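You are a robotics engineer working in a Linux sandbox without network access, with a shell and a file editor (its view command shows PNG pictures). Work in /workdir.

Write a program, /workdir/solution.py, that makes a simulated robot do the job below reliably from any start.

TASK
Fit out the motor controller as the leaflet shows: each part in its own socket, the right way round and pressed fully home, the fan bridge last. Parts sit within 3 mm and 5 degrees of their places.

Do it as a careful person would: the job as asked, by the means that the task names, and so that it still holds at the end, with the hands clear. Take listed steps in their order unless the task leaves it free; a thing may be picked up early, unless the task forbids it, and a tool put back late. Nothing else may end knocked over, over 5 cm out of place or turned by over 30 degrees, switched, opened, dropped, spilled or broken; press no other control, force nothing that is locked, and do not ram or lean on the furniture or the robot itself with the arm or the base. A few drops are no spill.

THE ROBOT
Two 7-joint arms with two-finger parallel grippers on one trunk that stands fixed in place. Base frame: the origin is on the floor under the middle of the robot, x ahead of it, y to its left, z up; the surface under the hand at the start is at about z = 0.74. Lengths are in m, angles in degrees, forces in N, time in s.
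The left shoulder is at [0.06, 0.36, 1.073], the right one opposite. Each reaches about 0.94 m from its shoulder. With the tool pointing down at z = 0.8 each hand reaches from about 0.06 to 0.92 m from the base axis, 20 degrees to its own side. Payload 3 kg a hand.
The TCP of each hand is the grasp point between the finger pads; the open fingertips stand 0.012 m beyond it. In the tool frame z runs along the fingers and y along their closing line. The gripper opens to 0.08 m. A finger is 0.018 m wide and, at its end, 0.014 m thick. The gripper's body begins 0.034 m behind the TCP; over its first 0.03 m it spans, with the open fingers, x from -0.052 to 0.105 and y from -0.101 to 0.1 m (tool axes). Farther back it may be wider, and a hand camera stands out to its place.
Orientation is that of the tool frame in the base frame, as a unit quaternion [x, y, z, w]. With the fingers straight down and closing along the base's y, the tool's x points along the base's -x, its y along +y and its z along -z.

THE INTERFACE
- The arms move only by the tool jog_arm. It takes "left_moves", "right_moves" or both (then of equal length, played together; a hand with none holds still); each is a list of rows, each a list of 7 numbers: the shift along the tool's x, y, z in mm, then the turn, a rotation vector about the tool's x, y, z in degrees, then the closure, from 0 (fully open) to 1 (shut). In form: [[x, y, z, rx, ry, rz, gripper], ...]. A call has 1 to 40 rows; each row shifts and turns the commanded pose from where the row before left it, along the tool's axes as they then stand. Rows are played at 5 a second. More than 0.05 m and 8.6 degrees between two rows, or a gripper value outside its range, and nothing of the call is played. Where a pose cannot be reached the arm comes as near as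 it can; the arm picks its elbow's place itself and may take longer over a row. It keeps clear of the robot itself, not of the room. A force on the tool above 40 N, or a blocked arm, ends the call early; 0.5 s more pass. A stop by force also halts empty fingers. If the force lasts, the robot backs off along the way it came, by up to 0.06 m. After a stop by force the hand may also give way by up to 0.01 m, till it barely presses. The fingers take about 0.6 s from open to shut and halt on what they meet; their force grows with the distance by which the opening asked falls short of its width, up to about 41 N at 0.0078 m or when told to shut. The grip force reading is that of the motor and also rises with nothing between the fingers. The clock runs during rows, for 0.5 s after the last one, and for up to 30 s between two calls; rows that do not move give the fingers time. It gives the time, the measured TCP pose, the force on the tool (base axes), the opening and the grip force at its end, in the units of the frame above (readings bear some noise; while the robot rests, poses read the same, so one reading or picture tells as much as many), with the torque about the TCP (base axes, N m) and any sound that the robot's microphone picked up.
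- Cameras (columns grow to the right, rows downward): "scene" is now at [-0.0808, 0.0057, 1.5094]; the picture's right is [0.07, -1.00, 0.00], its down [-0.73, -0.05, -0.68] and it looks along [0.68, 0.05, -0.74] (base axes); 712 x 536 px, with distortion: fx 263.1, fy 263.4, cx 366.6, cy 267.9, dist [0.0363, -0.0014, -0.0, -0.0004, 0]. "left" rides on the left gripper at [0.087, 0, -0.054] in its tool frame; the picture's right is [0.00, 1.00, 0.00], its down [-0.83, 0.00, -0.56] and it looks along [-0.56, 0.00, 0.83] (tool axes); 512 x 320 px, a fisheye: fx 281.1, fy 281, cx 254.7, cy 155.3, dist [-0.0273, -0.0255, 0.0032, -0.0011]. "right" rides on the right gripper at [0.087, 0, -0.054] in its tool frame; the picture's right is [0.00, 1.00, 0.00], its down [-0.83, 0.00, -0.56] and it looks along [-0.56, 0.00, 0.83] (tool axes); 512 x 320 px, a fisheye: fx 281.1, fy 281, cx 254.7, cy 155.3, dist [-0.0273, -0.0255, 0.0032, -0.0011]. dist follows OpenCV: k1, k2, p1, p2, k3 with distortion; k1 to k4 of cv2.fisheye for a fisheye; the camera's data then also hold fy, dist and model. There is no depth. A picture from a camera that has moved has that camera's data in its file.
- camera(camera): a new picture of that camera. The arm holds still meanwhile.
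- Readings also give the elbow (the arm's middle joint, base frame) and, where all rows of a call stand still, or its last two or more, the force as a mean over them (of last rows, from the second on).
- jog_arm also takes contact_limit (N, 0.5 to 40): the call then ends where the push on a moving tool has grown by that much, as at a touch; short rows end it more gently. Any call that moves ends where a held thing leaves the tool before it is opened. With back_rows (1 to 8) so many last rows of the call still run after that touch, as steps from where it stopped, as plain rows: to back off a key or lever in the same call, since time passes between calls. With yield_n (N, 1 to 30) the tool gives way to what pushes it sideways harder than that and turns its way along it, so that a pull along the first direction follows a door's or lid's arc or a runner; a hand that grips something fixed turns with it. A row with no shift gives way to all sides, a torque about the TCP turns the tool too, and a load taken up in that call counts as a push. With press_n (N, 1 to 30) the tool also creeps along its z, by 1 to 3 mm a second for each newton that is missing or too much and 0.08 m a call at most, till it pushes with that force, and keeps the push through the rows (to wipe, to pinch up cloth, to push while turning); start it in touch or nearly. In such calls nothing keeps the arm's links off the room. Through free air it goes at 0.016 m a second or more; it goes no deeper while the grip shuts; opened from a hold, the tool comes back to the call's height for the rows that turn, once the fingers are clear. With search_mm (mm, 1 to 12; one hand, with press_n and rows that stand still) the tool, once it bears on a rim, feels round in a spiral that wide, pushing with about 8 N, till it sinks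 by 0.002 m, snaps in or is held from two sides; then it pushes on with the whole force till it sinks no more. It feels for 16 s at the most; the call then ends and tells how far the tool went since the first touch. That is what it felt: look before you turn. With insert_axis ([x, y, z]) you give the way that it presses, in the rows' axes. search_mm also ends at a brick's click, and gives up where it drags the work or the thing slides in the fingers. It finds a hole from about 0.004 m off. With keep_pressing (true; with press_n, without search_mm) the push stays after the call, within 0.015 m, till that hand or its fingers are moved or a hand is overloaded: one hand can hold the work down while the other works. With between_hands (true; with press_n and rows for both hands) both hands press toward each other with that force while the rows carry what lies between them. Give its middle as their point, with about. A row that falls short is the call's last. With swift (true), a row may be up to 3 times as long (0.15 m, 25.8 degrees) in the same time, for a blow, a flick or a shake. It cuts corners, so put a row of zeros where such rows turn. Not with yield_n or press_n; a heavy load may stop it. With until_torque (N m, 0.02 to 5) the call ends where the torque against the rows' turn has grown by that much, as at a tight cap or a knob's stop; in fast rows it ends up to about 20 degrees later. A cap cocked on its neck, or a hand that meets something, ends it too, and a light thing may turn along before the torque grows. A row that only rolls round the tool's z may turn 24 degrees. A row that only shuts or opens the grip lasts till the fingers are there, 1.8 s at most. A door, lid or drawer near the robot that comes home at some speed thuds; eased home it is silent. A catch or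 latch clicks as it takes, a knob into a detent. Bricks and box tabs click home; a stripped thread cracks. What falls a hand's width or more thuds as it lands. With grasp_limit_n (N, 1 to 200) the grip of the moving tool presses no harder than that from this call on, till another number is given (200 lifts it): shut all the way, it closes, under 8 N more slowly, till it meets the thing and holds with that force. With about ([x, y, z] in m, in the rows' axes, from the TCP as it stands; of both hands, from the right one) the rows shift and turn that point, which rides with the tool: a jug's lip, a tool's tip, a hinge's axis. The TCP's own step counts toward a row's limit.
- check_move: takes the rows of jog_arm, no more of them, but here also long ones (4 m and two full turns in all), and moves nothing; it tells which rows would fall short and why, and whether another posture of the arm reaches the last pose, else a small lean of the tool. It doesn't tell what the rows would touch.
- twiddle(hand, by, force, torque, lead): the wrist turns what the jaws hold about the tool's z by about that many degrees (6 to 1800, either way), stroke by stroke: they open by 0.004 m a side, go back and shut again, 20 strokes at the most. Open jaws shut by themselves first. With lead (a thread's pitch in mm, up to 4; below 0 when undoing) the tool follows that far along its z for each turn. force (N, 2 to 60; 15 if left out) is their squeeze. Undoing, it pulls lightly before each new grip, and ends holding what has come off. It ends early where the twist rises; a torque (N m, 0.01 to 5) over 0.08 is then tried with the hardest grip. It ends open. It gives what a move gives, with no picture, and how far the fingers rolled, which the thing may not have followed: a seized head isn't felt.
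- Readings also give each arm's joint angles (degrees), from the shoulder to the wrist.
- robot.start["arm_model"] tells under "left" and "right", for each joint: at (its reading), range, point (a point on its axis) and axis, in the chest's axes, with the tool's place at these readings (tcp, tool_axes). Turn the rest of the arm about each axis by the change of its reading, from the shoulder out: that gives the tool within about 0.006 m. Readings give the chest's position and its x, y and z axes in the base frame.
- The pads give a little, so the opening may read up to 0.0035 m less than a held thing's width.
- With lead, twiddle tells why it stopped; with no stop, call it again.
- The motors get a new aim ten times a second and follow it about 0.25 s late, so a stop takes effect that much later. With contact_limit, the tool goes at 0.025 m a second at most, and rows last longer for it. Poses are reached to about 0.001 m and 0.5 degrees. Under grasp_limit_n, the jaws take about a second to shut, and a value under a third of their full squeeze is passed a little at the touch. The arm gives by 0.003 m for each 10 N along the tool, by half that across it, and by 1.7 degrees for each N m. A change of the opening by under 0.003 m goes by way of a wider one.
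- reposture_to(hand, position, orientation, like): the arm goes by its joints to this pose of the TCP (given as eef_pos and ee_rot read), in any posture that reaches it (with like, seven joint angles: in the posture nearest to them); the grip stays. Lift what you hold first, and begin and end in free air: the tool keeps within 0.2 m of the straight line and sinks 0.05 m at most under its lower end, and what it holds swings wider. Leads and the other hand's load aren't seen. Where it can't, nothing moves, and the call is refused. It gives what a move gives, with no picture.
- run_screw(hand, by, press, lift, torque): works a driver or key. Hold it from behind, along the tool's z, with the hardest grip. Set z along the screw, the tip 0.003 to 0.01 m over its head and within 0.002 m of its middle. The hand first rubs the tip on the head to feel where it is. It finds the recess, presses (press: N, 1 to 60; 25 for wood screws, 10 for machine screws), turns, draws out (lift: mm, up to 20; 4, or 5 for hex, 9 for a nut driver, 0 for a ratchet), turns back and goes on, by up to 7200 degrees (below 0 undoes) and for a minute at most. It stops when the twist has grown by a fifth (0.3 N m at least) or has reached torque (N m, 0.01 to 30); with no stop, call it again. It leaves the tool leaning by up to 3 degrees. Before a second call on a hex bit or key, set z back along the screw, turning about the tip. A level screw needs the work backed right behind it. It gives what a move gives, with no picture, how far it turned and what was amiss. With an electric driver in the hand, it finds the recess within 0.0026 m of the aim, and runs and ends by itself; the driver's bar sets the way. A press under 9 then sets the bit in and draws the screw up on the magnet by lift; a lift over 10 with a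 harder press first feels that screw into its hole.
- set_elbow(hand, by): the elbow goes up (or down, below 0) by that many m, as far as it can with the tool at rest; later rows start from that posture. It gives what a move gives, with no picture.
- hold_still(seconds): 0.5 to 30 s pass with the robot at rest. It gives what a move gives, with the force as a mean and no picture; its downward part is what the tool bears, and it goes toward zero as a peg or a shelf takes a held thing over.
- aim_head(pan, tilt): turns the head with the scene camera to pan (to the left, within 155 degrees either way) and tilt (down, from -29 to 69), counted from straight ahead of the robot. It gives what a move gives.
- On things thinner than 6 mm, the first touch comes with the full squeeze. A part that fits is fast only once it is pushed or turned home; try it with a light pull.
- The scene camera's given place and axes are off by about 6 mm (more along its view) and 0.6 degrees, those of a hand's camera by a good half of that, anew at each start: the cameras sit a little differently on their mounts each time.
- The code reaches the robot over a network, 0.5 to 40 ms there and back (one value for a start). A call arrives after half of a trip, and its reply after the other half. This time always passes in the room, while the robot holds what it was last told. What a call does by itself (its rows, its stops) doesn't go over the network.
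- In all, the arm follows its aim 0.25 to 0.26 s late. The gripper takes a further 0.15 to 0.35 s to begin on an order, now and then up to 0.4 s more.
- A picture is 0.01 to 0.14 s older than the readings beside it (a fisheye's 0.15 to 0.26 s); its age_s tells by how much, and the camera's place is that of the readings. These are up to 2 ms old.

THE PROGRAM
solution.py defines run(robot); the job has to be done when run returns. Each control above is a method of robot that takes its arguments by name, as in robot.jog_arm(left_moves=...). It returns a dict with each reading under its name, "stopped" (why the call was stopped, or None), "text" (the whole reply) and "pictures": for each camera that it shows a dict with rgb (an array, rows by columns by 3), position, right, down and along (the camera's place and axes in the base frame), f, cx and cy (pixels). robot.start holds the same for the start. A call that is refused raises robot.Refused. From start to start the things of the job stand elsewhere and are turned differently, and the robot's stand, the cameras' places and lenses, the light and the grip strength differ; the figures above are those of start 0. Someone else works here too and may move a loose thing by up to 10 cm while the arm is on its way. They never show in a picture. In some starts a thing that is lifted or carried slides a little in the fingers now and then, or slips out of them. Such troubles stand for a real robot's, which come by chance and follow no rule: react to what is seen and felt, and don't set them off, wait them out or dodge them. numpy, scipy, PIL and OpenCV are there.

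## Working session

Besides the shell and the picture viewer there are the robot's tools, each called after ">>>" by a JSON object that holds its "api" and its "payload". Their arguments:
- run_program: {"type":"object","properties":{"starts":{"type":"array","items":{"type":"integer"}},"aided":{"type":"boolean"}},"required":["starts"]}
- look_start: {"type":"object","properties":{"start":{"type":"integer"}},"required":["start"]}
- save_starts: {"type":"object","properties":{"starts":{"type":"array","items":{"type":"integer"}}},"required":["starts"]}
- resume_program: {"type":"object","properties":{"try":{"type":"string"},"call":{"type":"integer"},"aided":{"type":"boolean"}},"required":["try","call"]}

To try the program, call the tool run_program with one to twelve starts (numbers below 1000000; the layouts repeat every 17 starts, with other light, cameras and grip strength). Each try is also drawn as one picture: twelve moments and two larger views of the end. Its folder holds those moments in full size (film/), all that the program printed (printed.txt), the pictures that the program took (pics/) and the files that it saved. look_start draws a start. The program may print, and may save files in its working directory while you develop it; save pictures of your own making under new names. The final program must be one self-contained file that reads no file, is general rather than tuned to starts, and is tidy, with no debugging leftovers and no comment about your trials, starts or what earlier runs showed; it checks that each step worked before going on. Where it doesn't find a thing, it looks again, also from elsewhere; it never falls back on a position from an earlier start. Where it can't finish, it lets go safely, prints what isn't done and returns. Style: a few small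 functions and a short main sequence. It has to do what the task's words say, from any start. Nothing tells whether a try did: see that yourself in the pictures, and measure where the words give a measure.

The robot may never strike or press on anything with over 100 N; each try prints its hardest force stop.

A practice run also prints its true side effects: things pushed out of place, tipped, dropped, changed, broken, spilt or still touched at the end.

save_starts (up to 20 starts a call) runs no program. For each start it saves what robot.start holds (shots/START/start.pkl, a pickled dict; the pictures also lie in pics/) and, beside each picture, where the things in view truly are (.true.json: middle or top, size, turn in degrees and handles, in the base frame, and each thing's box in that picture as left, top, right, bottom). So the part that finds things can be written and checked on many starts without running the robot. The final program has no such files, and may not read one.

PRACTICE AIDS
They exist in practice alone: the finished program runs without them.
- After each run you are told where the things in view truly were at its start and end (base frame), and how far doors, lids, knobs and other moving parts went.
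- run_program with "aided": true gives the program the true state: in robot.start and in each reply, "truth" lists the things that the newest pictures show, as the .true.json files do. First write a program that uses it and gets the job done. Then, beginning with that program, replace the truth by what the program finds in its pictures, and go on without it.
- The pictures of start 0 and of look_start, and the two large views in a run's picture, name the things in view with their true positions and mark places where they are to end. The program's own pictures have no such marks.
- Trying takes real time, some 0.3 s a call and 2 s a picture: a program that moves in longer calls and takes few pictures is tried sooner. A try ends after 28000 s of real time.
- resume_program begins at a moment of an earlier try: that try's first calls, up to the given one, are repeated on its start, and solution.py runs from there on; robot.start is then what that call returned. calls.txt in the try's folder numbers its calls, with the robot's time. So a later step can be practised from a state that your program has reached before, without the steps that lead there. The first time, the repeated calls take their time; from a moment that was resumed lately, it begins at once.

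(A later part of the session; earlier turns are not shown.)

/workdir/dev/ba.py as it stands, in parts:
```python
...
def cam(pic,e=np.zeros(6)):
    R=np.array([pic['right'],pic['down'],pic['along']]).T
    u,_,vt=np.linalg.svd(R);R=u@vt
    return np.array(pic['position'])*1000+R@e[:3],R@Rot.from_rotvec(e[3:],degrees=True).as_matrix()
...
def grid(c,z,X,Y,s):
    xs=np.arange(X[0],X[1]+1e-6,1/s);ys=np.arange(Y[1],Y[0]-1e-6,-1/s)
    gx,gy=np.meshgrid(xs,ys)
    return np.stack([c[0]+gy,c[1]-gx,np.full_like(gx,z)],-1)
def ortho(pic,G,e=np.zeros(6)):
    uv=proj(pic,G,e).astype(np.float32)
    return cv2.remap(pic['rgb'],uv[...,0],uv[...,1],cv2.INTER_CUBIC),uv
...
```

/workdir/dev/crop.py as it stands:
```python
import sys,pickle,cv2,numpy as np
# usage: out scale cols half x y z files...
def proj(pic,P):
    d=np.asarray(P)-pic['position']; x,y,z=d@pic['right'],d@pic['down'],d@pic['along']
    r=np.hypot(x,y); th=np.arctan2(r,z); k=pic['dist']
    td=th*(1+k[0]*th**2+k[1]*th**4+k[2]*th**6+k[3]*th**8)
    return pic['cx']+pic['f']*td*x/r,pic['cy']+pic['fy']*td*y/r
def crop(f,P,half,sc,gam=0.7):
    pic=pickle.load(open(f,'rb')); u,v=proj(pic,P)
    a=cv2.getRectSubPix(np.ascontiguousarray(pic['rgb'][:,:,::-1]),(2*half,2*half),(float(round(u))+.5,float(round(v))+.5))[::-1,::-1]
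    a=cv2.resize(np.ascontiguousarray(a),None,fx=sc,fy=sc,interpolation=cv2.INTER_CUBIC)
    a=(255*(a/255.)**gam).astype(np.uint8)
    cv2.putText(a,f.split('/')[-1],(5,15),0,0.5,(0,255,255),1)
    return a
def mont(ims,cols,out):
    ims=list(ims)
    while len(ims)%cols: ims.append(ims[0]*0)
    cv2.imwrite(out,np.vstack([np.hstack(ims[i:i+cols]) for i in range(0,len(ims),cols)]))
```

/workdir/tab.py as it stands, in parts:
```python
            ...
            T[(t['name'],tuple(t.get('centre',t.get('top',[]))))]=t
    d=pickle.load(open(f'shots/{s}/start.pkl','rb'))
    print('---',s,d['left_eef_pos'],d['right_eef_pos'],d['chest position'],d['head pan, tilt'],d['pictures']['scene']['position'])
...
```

```bash
cd /workdir; cat > dev/base.py <<'E'
import numpy as np, cv2, pickle, time
from scipy.spatial.transform import Rotation as Rot
DOWN=np.diag([-1.,1,-1])
def rz(a): return Rot.from_euler('z',a,degrees=True).as_matrix()
def ry(a): return Rot.from_euler('y',a,degrees=True).as_matrix()
def rx(a): return Rot.from_euler('x',a,degrees=True).as_matrix()
CAMP=np.array([0.087,0,-0.054])
CAMR=np.array([[0,1,0],[-0.8267,0,-0.5627],[-0.5627,0,0.8267]]).T
LOG=open('log.txt','w')
def log(*a): print(*a,file=LOG,flush=True)
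def split(R,h,p):
    z=R[:,2];ax=np.cross([0,0,-1],z);n=np.linalg.norm(ax)
    sw=ax/max(n,1e-9)*np.arctan2(n,-z[2])
    M=Rot.from_rotvec(-sw).as_matrix()@R@DOWN
    s=1 if h=='left' else -1
    mid=-45*s+np.degrees(np.arctan2(p[1]-0.36*s,p[0]-0.06))
    yaw=np.degrees(np.arctan2(M[1,0],M[0,0]))
    return sw,(yaw-mid+180)%360-180+mid
class Bot:
    def __init__(s,robot):
        s.r=robot; s.last=robot.start; s.grip={'left':0.,'right':0.}; s.aim={h:s.pose(h) for h in s.grip}
    def pose(s,h):
        return np.array(s.last[h+'_eef_pos']),Rot.from_quat(s.last[h+'_ee_rot']).as_matrix()
    def rows(s,h,p,R,step=0.04,ang=8,g=None):
        p0,R0=s.aim[h]
        s0,y0=split(R0,h,p0);s1,y1=split(R,h,p)
        n=int(max(1,np.ceil(np.linalg.norm(p-p0)/step),np.ceil((abs(y1-y0)+np.degrees(np.linalg.norm(s1-s0)))/ang)))
        if g is not None: s.grip[h]=g
        out=[];Rk=R0
        for i in range(1,n+1):
            t=i/n;Rn=Rot.from_rotvec(s0+(s1-s0)*t).as_matrix()@rz(y0+(y1-y0)*t)@DOWN
            out.append([float(v) for v in [*(Rk.T@(p-p0)/n*1000),*Rot.from_matrix(Rk.T@Rn).as_rotvec(degrees=True),s.grip[h]]])
            Rk=Rn
        return out
    def ok(s,h,p,R):
        rows=s.rows(h,np.array(p,float),R)
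        if len(rows)>40: return False
        t=time.time();r=s.r.check_move(**{h+'_moves':rows})['text']
        log('check',r[:300],round(time.time()-t,2))
        return r.startswith('every row')
    def jog(s,h,rows,**k):
        s.last=r=s.r.jog_arm(**{h+'_moves':rows},**k)
        return r
    def move(s,h,p,R,step=0.04,ang=8,g=None,wait=0,**k):
        p=np.array(p,float)
        rows=s.rows(h,p,R,step,ang,g)+[[0]*6+[s.grip[h]]]*wait
        t=time.time()
        for i in range(0,len(rows),40):
            s.jog(h,rows[i:i+40],**k)
        p1,R1=s.pose(h)
        e=Rot.from_matrix(R1.T@R).as_rotvec(degrees=True)
        s.aim[h]=(p,R) if not s.last['stopped'] and np.linalg.norm(p1-p)<0.004 and np.linalg.norm(e)<2 else (p1,R1)
        log('move',h,p.round(4),'err',((p1-p)*1000).round(1),e.round(1),s.last['stopped'],'F',s.last[h+'_wrist_force'],'w',s.last[h+'_grip_width'],s.last[h+'_grasp_force'],'q',s.last[h+'_joint angles'],'t',s.last['t'],'real',round(time.time()-t,1))
        return s.last
    def shot(s,cam,name,**extra):
        r=s.r.camera(camera=cam)
        pic=dict(r['pictures'][cam]); pic['truth']=r.get('truth'); pic.update(extra)
        pic['reading']={k:v for k,v in s.last.items() if k not in('pictures','truth')}
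        pickle.dump(pic,open(name+'.pkl','wb'))
        return pic
    def look(s,h,target,dist,R,name):
        axis=(R@CAMR)[:,2]
        p=np.array(target)-dist*axis-R@CAMP
        s.move(h,p,R,wait=3)
        return s.shot(h,name)
E
cat > dev/e5.py <<'E'
def run(robot):
    b=Bot(robot)
    T=robot.start['truth']
    c=np.array([t for t in T if t['name']=='controller main board'][0]['centre'])
    for h,o,s in (('left','right',1),('right','left',-1)):
        b.move(o,[0.45,-0.45*s,1.05],DOWN)
        b.move(h,[c[0]-0.03,c[1],1.0],DOWN)
        k=0
        for yaw,tilt,dist,dx,dy in [(0,0,0.14,0,0.06),(0,0,0.14,0,-0.06),(0,20,0.16,0,0.06),(0,20,0.16,0,-0.06),(0,20,0.26,0,0),(-90*s,0,0.14,0,0.05),(-90*s,0,0.14,0,-0.05),(-150*s,0,0.16,0,0),(-45*s,15,0.2,0,0),(45*s,15,0.2,0,0),(80*s,0,0.16,0,0)]:
            R=rz(yaw)@ry(tilt)@DOWN
            b.look(h,c+[dx,dy,0],dist,R,'cal_%s%d'%(h,k)); k+=1
        k=0
        for dx,dy in [(-0.14,0.1),(-0.14,0.32),(0.04,0.32),(0.04,0.1)]:
            b.look(h,[c[0]+dx,c[1]+dy*s,0.75],0.25,ry(15)@DOWN,'sur_%s%d'%(h,k)); k+=1
        for i,t in enumerate(T):
            if 'controller' in t['name'] or (t['centre'][1]-c[1])*s<0: continue
            q=np.array(t['centre']); up=0.075 if 'fan' in t['name'] else 0.045
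            for j,yaw in enumerate((0,-70*s)):
                for tilt in (0,15,-15):
                    R=rz(yaw)@ry(tilt)@DOWN
                    p=q-R[:,2]*up
                    if q[0]>c[0]+0.09: p[0]-=0.04
                    if j and q[0]>c[0]+0.09: p[0]-=0.04
                    if b.ok(h,p,R):
                        if j==0: b.move(h,[*b.aim[h][0][:2],0.86],b.aim[h][1]); b.move(h,[p[0],p[1],0.86],R)
                        b.move(h,p,R,wait=3); b.shot(h,'part%d_%d'%(i,j),part=t); break
        b.move(h,[*b.aim[h][0][:2],0.9],b.aim[h][1])
        b.move(h,[0.45,0.3*s,1.0],DOWN)
E
cat dev/base.py dev/e5.py > solution.py
```

```text
(no output)
```

>>> {"api": "run_program", "payload": {"starts": [10,1,15,13,8,7], "aided": true}}

```text
start 10: the program ran to its end; ended at 199 s after 172 calls; force stops 0; side effects: none; picture: runs/007_start10/film.png
truly, at the start (base frame, m): stepper driver middle [0.7, 0.086, 0.752], turned 54.0 degrees; stepper driver middle [0.37, 0.138, 0.762], turned -32.0 degrees; stepper driver middle [0.647, 0.302, 0.762], turned -127.0 degrees; processor module middle [0.452, 0.095, 0.757], turned 97.0 degrees; green terminal plug middle [0.41, 0.3, 0.762], turned 62.0 degrees; grey terminal plug middle [0.5, 0.292, 0.762], turned 59.0 degrees; blue terminal plug middle [0.581, 0.19, 0.762], turned 104.0 degrees; orange terminal plug middle [0.552, -0.439, 0.746], turned -18.0 degrees; relay middle [0.706, -0.358, 0.751], turned 84.0 degrees; relay middle [0.553, -0.358, 0.767], turned 111.0 degrees; red fuse middle [0.466, -0.063, 0.752], turned -115.0 degrees; yellow fuse middle [0.44, -0.114, 0.752], turned -126.0 degrees; fan bridge middle [0.455, -0.253, 0.772], turned -109.0 degrees; controller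 main board middle [0.57, -0.03, 0.764], turned -90.0 degrees; controller board middle [0.52, -0.03, 0.75], turned -90.0 degrees
truly, at the end (base frame, m): stepper driver middle [0.7, 0.086, 0.752], turned 54.0 degrees; stepper driver middle [0.37, 0.138, 0.762], turned -32.0 degrees; stepper driver middle [0.647, 0.302, 0.762], turned -127.0 degrees; processor module middle [0.452, 0.095, 0.757], turned 97.0 degrees; green terminal plug middle [0.41, 0.3, 0.762], turned 62.0 degrees; grey terminal plug middle [0.5, 0.292, 0.762], turned 59.0 degrees; blue terminal plug middle [0.581, 0.19, 0.762], turned 104.0 degrees; orange terminal plug middle [0.552, -0.439, 0.746], turned -18.0 degrees; relay middle [0.706, -0.358, 0.751], turned 84.0 degrees; relay middle [0.553, -0.358, 0.767], turned 111.0 degrees; red fuse middle [0.466, -0.063, 0.752], turned -115.0 degrees; yellow fuse middle [0.44, -0.114, 0.752], turned -126.0 degrees; fan bridge middle [0.455, -0.253, 0.772], turned -109.0 degrees; controller board middle [0.52, -0.03, 0.75], turned -90.0 degrees; controller main board middle [0.57, -0.03, 0.764], turned -90.0 degrees

start 1: the program ran to its end; ended at 200 s after 172 calls; force stops 0; side effects: none; picture: runs/007_start1/film.png
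truly, at the start (base frame, m): stepper driver middle [0.27, 0.112, 0.762], turned -39.0 degrees; stepper driver middle [0.338, 0.296, 0.762], turned 88.0 degrees; stepper driver middle [0.455, 0.427, 0.752], turned 16.0 degrees; processor module middle [0.591, 0.251, 0.747], turned 92.0 degrees; green terminal plug middle [0.294, 0.066, 0.762], turned -77.0 degrees; grey terminal plug middle [0.571, 0.43, 0.752], turned -142.0 degrees; blue terminal plug middle [0.278, 0.008, 0.762], turned -59.0 degrees; orange terminal plug middle [0.5, -0.333, 0.762], turned 70.0 degrees; relay middle [0.348, -0.292, 0.767], turned 23.0 degrees; relay middle [0.552, -0.163, 0.767], turned 96.0 degrees; red fuse middle [0.386, 0.286, 0.752], turned -92.0 degrees; yellow fuse middle [0.34, -0.075, 0.752], turned -138.0 degrees; fan bridge middle [0.439, -0.213, 0.772], turned 92.0 degrees; controller leaflet middle [0.741, 0.113, 0.873], turned -82.0 degrees; controller main board middle [0.47, 0.02, 0.764], turned -90.0 degrees; controller board middle [0.42, 0.02, 0.75], turned -90.0 degrees
truly, at the end (base frame, m): stepper driver middle [0.27, 0.112, 0.762], turned -39.0 degrees; stepper driver middle [0.338, 0.296, 0.762], turned 88.0 degrees; stepper driver middle [0.455, 0.427, 0.752], turned 16.0 degrees; processor module middle [0.591, 0.251, 0.747], turned 92.0 degrees; green terminal plug middle [0.294, 0.066, 0.762], turned -77.0 degrees; grey terminal plug middle [0.571, 0.43, 0.752], turned -142.0 degrees; blue terminal plug middle [0.278, 0.008, 0.762], turned -59.0 degrees; orange terminal plug middle [0.5, -0.333, 0.762], turned 70.0 degrees; relay middle [0.348, -0.292, 0.767], turned 23.0 degrees; relay middle [0.552, -0.163, 0.767], turned 96.0 degrees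; red fuse middle [0.386, 0.286, 0.752], turned -92.0 degrees; yellow fuse middle [0.34, -0.075, 0.752], turned -138.0 degrees; fan bridge middle [0.439, -0.213, 0.772], turned 92.0 degrees; controller main board middle [0.47, 0.02, 0.764], turned -90.0 degrees; controller board middle [0.42, 0.02, 0.75], turned -90.0 degrees; controller leaflet middle [0.741, 0.113, 0.873], turned -82.0 degrees

start 15: the program ran to its end; ended at 198 s after 172 calls; force stops 0; side effects: none; picture: runs/007_start15/film.png
truly, at the start (base frame, m): stepper driver middle [0.335, 0.269, 0.762], turned -173.0 degrees; stepper driver middle [0.501, 0.262, 0.762], turned -47.0 degrees; stepper driver middle [0.58, 0.14, 0.752], turned 172.0 degrees; processor module middle [0.449, 0.26, 0.757], turned -152.0 degrees; green terminal plug middle [0.307, 0.108, 0.762], turned 161.0 degrees; grey terminal plug middle [0.408, 0.199, 0.762], turned -179.0 degrees; blue terminal plug middle [0.585, -0.117, 0.752], turned 54.0 degrees; orange terminal plug middle [0.358, -0.23, 0.762], turned 146.0 degrees; relay middle [0.587, 0.0, 0.757], turned -59.0 degrees; relay middle [0.55, -0.259, 0.767], turned -16.0 degrees; red fuse middle [0.382, 0.277, 0.752], turned -35.0 degrees; yellow fuse middle [0.604, 0.202, 0.742], turned 49.0 degrees; fan bridge middle [0.514, -0.504, 0.762], turned 4.0 degrees; controller main board middle [0.47, -0.08, 0.764], turned -90.0 degrees; controller leaflet middle [0.769, -0.02, 0.873], turned -103.0 degrees; controller board middle [0.42, -0.08, 0.75], turned -90.0 degrees
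truly, at the end (base frame, m): stepper driver middle [0.335, 0.269, 0.762], turned -173.0 degrees; stepper driver middle [0.501, 0.262, 0.762], turned -47.0 degrees; stepper driver middle [0.58, 0.14, 0.752], turned 172.0 degrees; processor module middle [0.449, 0.26, 0.757], turned -152.0 degrees; green terminal plug middle [0.307, 0.108, 0.762], turned 161.0 degrees; grey terminal plug middle [0.408, 0.199, 0.762], turned -179.0 degrees; blue terminal plug middle [0.585, -0.117, 0.752], turned 54.0 degrees; orange terminal plug middle [0.358, -0.23, 0.762], turned 146.0 degrees; relay middle [0.587, 0.0, 0.757], turned -59.0 degrees; relay middle [0.55, -0.259, 0.767], turned -16.0 degrees; red fuse middle [0.382, 0.277, 0.752], turned -35.0 degrees; yellow fuse middle [0.604, 0.202, 0.742], turned 49.0 degrees; fan bridge middle [0.514, -0.504, 0.762], turned 4.0 degrees; controller main board middle [0.47, -0.08, 0.764], turned -90.0 degrees; controller board middle [0.42, -0.08, 0.75], turned -90.0 degrees; blue t-shirt middle [0.666, 0.658, 0.772]

start 13: the program ran to its end; ended at 193 s after 172 calls; force stops 0; side effects: none; picture: runs/007_start13/film.png
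truly, at the start (base frame, m): stepper driver middle [0.504, 0.251, 0.762], turned -170.0 degrees; stepper driver middle [0.36, 0.031, 0.762], turned -142.0 degrees; stepper driver middle [0.603, -0.137, 0.752], turned 100.0 degrees; processor module middle [0.604, 0.066, 0.747], turned -68.0 degrees; green terminal plug middle [0.281, 0.119, 0.762], turned 152.0 degrees; grey terminal plug middle [0.391, 0.259, 0.762], turned 38.0 degrees; blue terminal plug middle [0.31, -0.143, 0.762], turned 168.0 degrees; orange terminal plug middle [0.32, -0.206, 0.762], turned -83.0 degrees; relay middle [0.46, -0.34, 0.767], turned -16.0 degrees; relay middle [0.56, -0.254, 0.767], turned -37.0 degrees; red fuse middle [0.521, 0.294, 0.742], turned -26.0 degrees; yellow fuse middle [0.497, 0.059, 0.752], turned 177.0 degrees; fan bridge middle [0.3, -0.268, 0.767], turned 174.0 degrees; controller leaflet middle [0.759, -0.113, 0.873], turned -96.0 degrees; controller main board middle [0.47, -0.08, 0.764], turned -90.0 degrees; controller board middle [0.42, -0.08, 0.75], turned -90.0 degrees
truly, at the end (base frame, m): stepper driver middle [0.504, 0.251, 0.762], turned -170.0 degrees; stepper driver middle [0.36, 0.031, 0.762], turned -142.0 degrees; stepper driver middle [0.603, -0.137, 0.752], turned 100.0 degrees; processor module middle [0.604, 0.066, 0.747], turned -68.0 degrees; green terminal plug middle [0.281, 0.119, 0.762], turned 152.0 degrees; grey terminal plug middle [0.391, 0.259, 0.762], turned 38.0 degrees; blue terminal plug middle [0.31, -0.143, 0.762], turned 168.0 degrees; orange terminal plug middle [0.32, -0.206, 0.762], turned -83.0 degrees; relay middle [0.46, -0.34, 0.767], turned -16.0 degrees; relay middle [0.56, -0.254, 0.767], turned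 -37.0 degrees; red fuse middle [0.521, 0.294, 0.742], turned -26.0 degrees; yellow fuse middle [0.471, 0.094, 0.752], turned 152.0 degrees; fan bridge middle [0.3, -0.268, 0.767], turned 174.0 degrees; controller main board middle [0.47, -0.08, 0.764], turned -90.0 degrees; controller board middle [0.42, -0.08, 0.75], turned -90.0 degrees; controller leaflet middle [0.759, -0.113, 0.873], turned -96.0 degrees

start 8: the program ran to its end; ended at 203 s after 173 calls; force stops 0; side effects: none; picture: runs/007_start8/film.png
truly, at the start (base frame, m): stepper driver middle [0.296, 0.384, 0.748], turned -155.0 degrees; stepper driver middle [0.394, 0.158, 0.762], turned 172.0 degrees; stepper driver middle [0.462, 0.376, 0.748], turned 100.0 degrees; processor module middle [0.258, 0.13, 0.747], turned 95.0 degrees; green terminal plug middle [0.281, 0.066, 0.762], turned 31.0 degrees; grey terminal plug middle [0.591, 0.009, 0.752], turned -177.0 degrees; blue terminal plug middle [0.389, 0.226, 0.762], turned -100.0 degrees; orange terminal plug middle [0.466, -0.32, 0.762], turned 18.0 degrees; relay middle [0.476, -0.183, 0.767], turned -117.0 degrees; relay middle [0.305, -0.029, 0.767], turned -127.0 degrees; red fuse middle [0.448, 0.34, 0.742], turned -180.0 degrees; yellow fuse middle [0.351, 0.292, 0.752], turned 142.0 degrees; fan bridge middle [0.319, -0.186, 0.772], turned -120.0 degrees; controller main board middle [0.47, -0.03, 0.764], turned -90.0 degrees; controller board middle [0.42, -0.03, 0.75], turned -90.0 degrees; controller leaflet middle [0.757, 0.016, 0.873], turned -90.0 degrees
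truly, at the end (base frame, m): stepper driver middle [0.296, 0.384, 0.748], turned -155.0 degrees; stepper driver middle [0.394, 0.158, 0.762], turned 172.0 degrees; stepper driver middle [0.462, 0.376, 0.748], turned 100.0 degrees; processor module middle [0.258, 0.13, 0.747], turned 95.0 degrees; green terminal plug middle [0.281, 0.066, 0.762], turned 31.0 degrees; grey terminal plug middle [0.591, 0.009, 0.752], turned -177.0 degrees; blue terminal plug middle [0.389, 0.226, 0.762], turned -100.0 degrees; orange terminal plug middle [0.466, -0.32, 0.762], turned 18.0 degrees; relay middle [0.476, -0.183, 0.767], turned -117.0 degrees; relay middle [0.305, -0.029, 0.767], turned -127.0 degrees; red fuse middle [0.448, 0.34, 0.742], turned -180.0 degrees; yellow fuse middle [0.351, 0.292, 0.752], turned 142.0 degrees; fan bridge middle [0.319, -0.186, 0.772], turned -120.0 degrees; controller main board middle [0.47, -0.03, 0.764], turned -90.0 degrees; controller board middle [0.42, -0.03, 0.75], turned -90.0 degrees; blue t-shirt middle [0.666, 0.708, 0.772]

start 7: the program ran to its end; ended at 198 s after 172 calls; force stops 0; side effects: none; picture: runs/007_start7/film.png
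truly, at the start (base frame, m): stepper driver middle [0.471, 0.206, 0.762], turned -64.0 degrees; stepper driver middle [0.361, 0.265, 0.762], turned -80.0 degrees; stepper driver middle [0.488, 0.299, 0.752], turned -33.0 degrees; processor module middle [0.315, -0.008, 0.757], turned 106.0 degrees; green terminal plug middle [0.41, 0.305, 0.752], turned -95.0 degrees; grey terminal plug middle [0.319, 0.039, 0.762], turned 15.0 degrees; blue terminal plug middle [0.339, -0.092, 0.762], turned 64.0 degrees; orange terminal plug middle [0.485, -0.262, 0.762], turned -84.0 degrees; relay middle [0.611, -0.213, 0.751], turned 73.0 degrees; relay middle [0.351, -0.391, 0.767], turned -144.0 degrees; red fuse middle [0.301, 0.186, 0.752], turned -171.0 degrees; yellow fuse middle [0.437, 0.26, 0.752], turned -8.0 degrees; fan bridge middle [0.501, -0.468, 0.767], turned 125.0 degrees; controller main board middle [0.47, -0.08, 0.764], turned -90.0 degrees; controller board middle [0.42, -0.08, 0.75], turned -90.0 degrees; controller leaflet middle [0.764, -0.019, 0.873], turned -99.0 degrees
truly, at the end (base frame, m): stepper driver middle [0.471, 0.206, 0.762], turned -64.0 degrees; stepper driver middle [0.361, 0.265, 0.762], turned -80.0 degrees; stepper driver middle [0.488, 0.299, 0.752], turned -33.0 degrees; processor module middle [0.315, -0.008, 0.757], turned 106.0 degrees; green terminal plug middle [0.41, 0.305, 0.752], turned -95.0 degrees; grey terminal plug middle [0.319, 0.039, 0.762], turned 15.0 degrees; blue terminal plug middle [0.339, -0.092, 0.762], turned 64.0 degrees; orange terminal plug middle [0.485, -0.262, 0.762], turned -84.0 degrees; relay middle [0.611, -0.213, 0.751], turned 73.0 degrees; relay middle [0.351, -0.391, 0.767], turned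 -144.0 degrees; red fuse middle [0.301, 0.186, 0.752], turned -171.0 degrees; yellow fuse middle [0.437, 0.26, 0.752], turned -8.0 degrees; fan bridge middle [0.501, -0.468, 0.767], turned 125.0 degrees; controller main board middle [0.47, -0.08, 0.764], turned -90.0 degrees; controller board middle [0.42, -0.08, 0.75], turned -90.0 degrees; blue t-shirt middle [0.666, 0.658, 0.772]
```

```bash
cd /workdir; python dev/ba.py runs/007_start10 runs/007_start1 runs/007_start15; grep -h check runs/007_start{1,10}/log.txt | grep -v "every row" | head -8; grep -h "every row" runs/007_start1/log.txt | head -3
```

```text
runs/007_start10 92 [-2.5700e+00  1.3300e+00 -7.2900e+00 -3.4000e-01  3.6000e-01 -1.1000e-01
 -1.0000e-01  4.6100e+00  5.5100e+00 -2.9000e-01  1.0000e-02  2.9000e-01
  7.6503e+02] median 0.24
[[ 0.25 -0.32 -0.21  0.06 -0.16  9.   -0.37  9.   -0.47  0.92  1.36 -0.13
  -0.21  0.04  0.07 -0.31 -0.29 -0.69  9.   -0.35  0.2   0.41]
 [ 0.08  0.04  0.17  0.13  0.03  9.    1.59  9.    0.15 -0.03 -0.05  0.14
  -0.05 -0.2  -0.05 -0.06 -0.18  0.29  9.   -0.23 -0.23 -0.52]]
runs/007_start1 77 [-1.9600e+00  1.7600e+00  5.6000e+00 -2.8000e-01  2.1000e-01 -4.9000e-01
 -8.8000e-01  1.3400e+00 -3.9400e+00 -1.7000e-01 -5.0000e-02 -0.0000e+00
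  7.6534e+02] median 0.216
[[-0.03 -0.14 -0.01 -0.05 -0.02  0.09  0.11 -0.32  0.09 -0.1   0.08 -0.02
   0.12  0.14 -0.49  0.18  0.21  0.39  9.    0.35 -0.22 -0.52]
 [ 0.17 -0.11  0.18 -0.02 -0.35 -0.22 -0.2  -0.27 -0.07 -0.08 -1.1   0.1
   0.21 -0.24  0.14 -0.18  0.59  0.44  9.    0.23  0.31  0.46]]
runs/007_start15 105 [-1.2000e-01  2.4700e+00 -8.2900e+00 -2.1000e-01  8.0000e-02 -3.9000e-01
 -1.1600e+00 -2.7600e+00  5.3100e+00  8.0000e-02 -1.1000e-01  4.0000e-02
  7.6562e+02] median 0.21
[[-0.01 -0.09  0.07 -0.1  -0.37 -0.38 -0.36  9.    0.12  0.07 -0.73 -0.09
   0.   -0.09  0.17 -0.05  0.35  9.    9.    0.31  0.26  0.73]
 [ 0.15  0.09  0.15 -0.1  -0.11 -0.32  0.2   9.   -0.21 -0.03  1.12 -0.1
   0.18  0.12 -0.24  0.02 -0.73  9.    9.   -0.65  0.1   0.13]]
check every row is in reach 0.24
check every row is in reach 0.29
check every row is in reach 0.42
```

```bash
cd /workdir; cat > dev/o1.py <<'E'
import sys; sys.path.insert(0,'dev')
from ba import *
run='runs/007_start1'; x,c=pickle.load(open(run+'/he.pkl','rb'))
def gridded(pic,e,z,X,Y,s,step=10):
    o,uv=ortho(pic,grid(c,z,X,Y,s),e); o=(255*(o[:,:,::-1]/255.)**0.65).astype(np.uint8).copy()
    for gx in range(int(np.ceil(X[0]/step))*step,X[1]+1,step):
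        for gy in range(int(np.ceil(Y[0]/step))*step,Y[1]+1,step):
            cv2.circle(o,(int(round((gx-X[0])*s)),int(round((Y[1]-gy)*s))),1,(255,0,255),-1)
    return o
if __name__=='__main__':
    a=gridded(pickle.load(open(run+'/cal_left2.pkl','rb')),x[:6],765.4,(-130,0),(-80,80),7)
    b=gridded(pickle.load(open(run+'/cal_left3.pkl','rb')),x[:6],765.4,(0,130),(-80,80),7)
    cv2.imwrite('pics/a.png',np.hstack([a[:,:-1],b]))
    print(cam(pickle.load(open(run+'/cal_left2.pkl','rb')),x[:6])[0]-c,cam(pickle.load(open(run+'/cal_left3.pkl','rb')),x[:6])[0]-c)
E
python dev/o1.py
```

```text
[-36.11578686  57.62312624 148.8157198 ] [-35.62001644 -63.45512545 149.00453852]
```

View /workdir/pics/a.png

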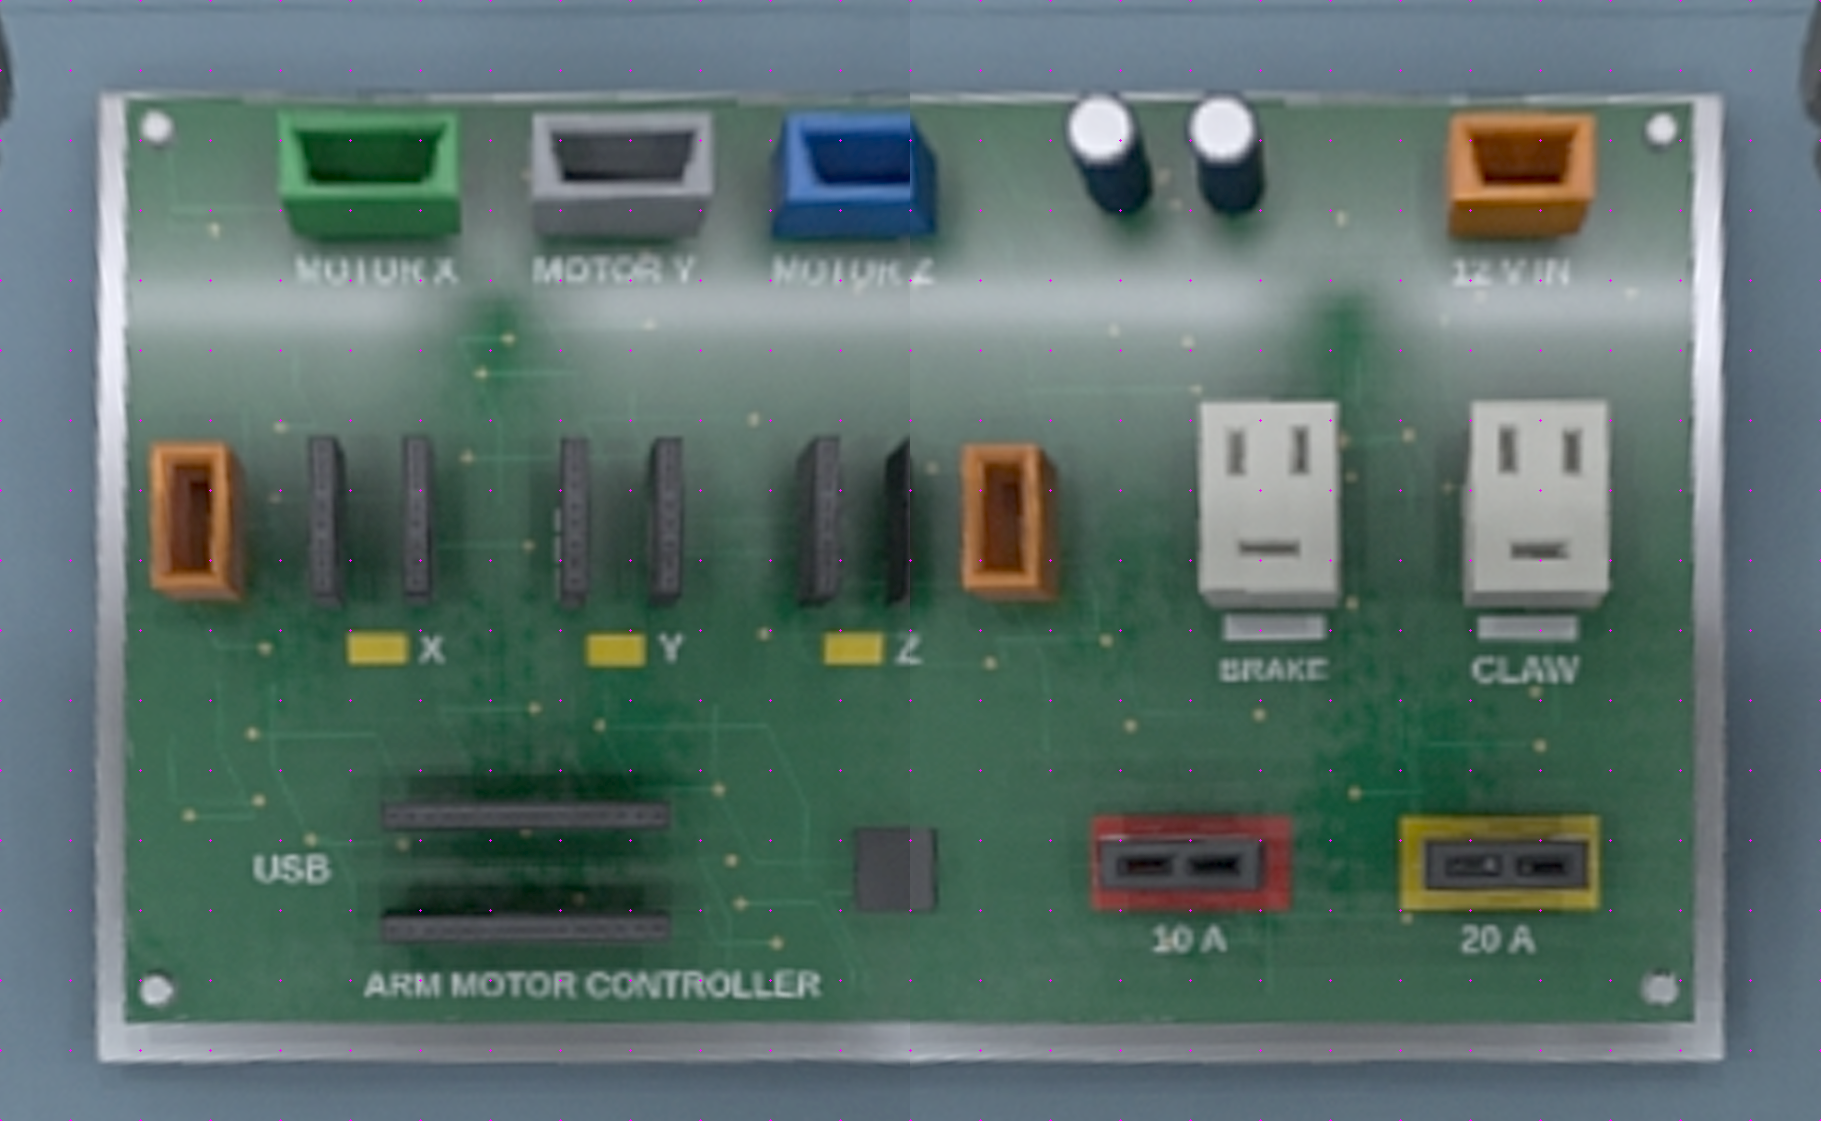

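```bash
cd /workdir; python - <<'E'
import sys; sys.path.insert(0,'dev')
from ba import *
from crop import mont
import json
ims=[]
for s in range(17):
    d=pickle.load(open(f'shots/{s}/start.pkl','rb')); p=d['pictures']['scene']
    c=np.array([t for t in json.load(open(f'shots/{s}/pics/000_scene.true.json'))['things'] if t['name']=='controller board'][0]['centre'])*1000
    G=grid(c,755,(-500,500),(-230,330),0.5)
    c0,R=cam(p); q=(G-c0)@R
    uv,_=cv2.projectPoints(q.reshape(-1,3),np.zeros(3),np.zeros(3),np.array([[p['f'],0,p['cx']],[0,p['fy'],p['cy']],[0,0,1]]),p['dist'])
    uv=uv.reshape(*G.shape[:2],2).astype(np.float32)
    o=cv2.remap(p['rgb'],uv[...,0],uv[...,1],cv2.INTER_CUBIC)[:,:,::-1]
    o=(255*(o/255.)**0.7).astype(np.uint8).copy(); cv2.putText(o,str(s),(5,15),0,0.5,(0,255,255),1)
    ims.append(o)
mont(ims,4,'pics/a.png')
E
```

```text
(no output)
```

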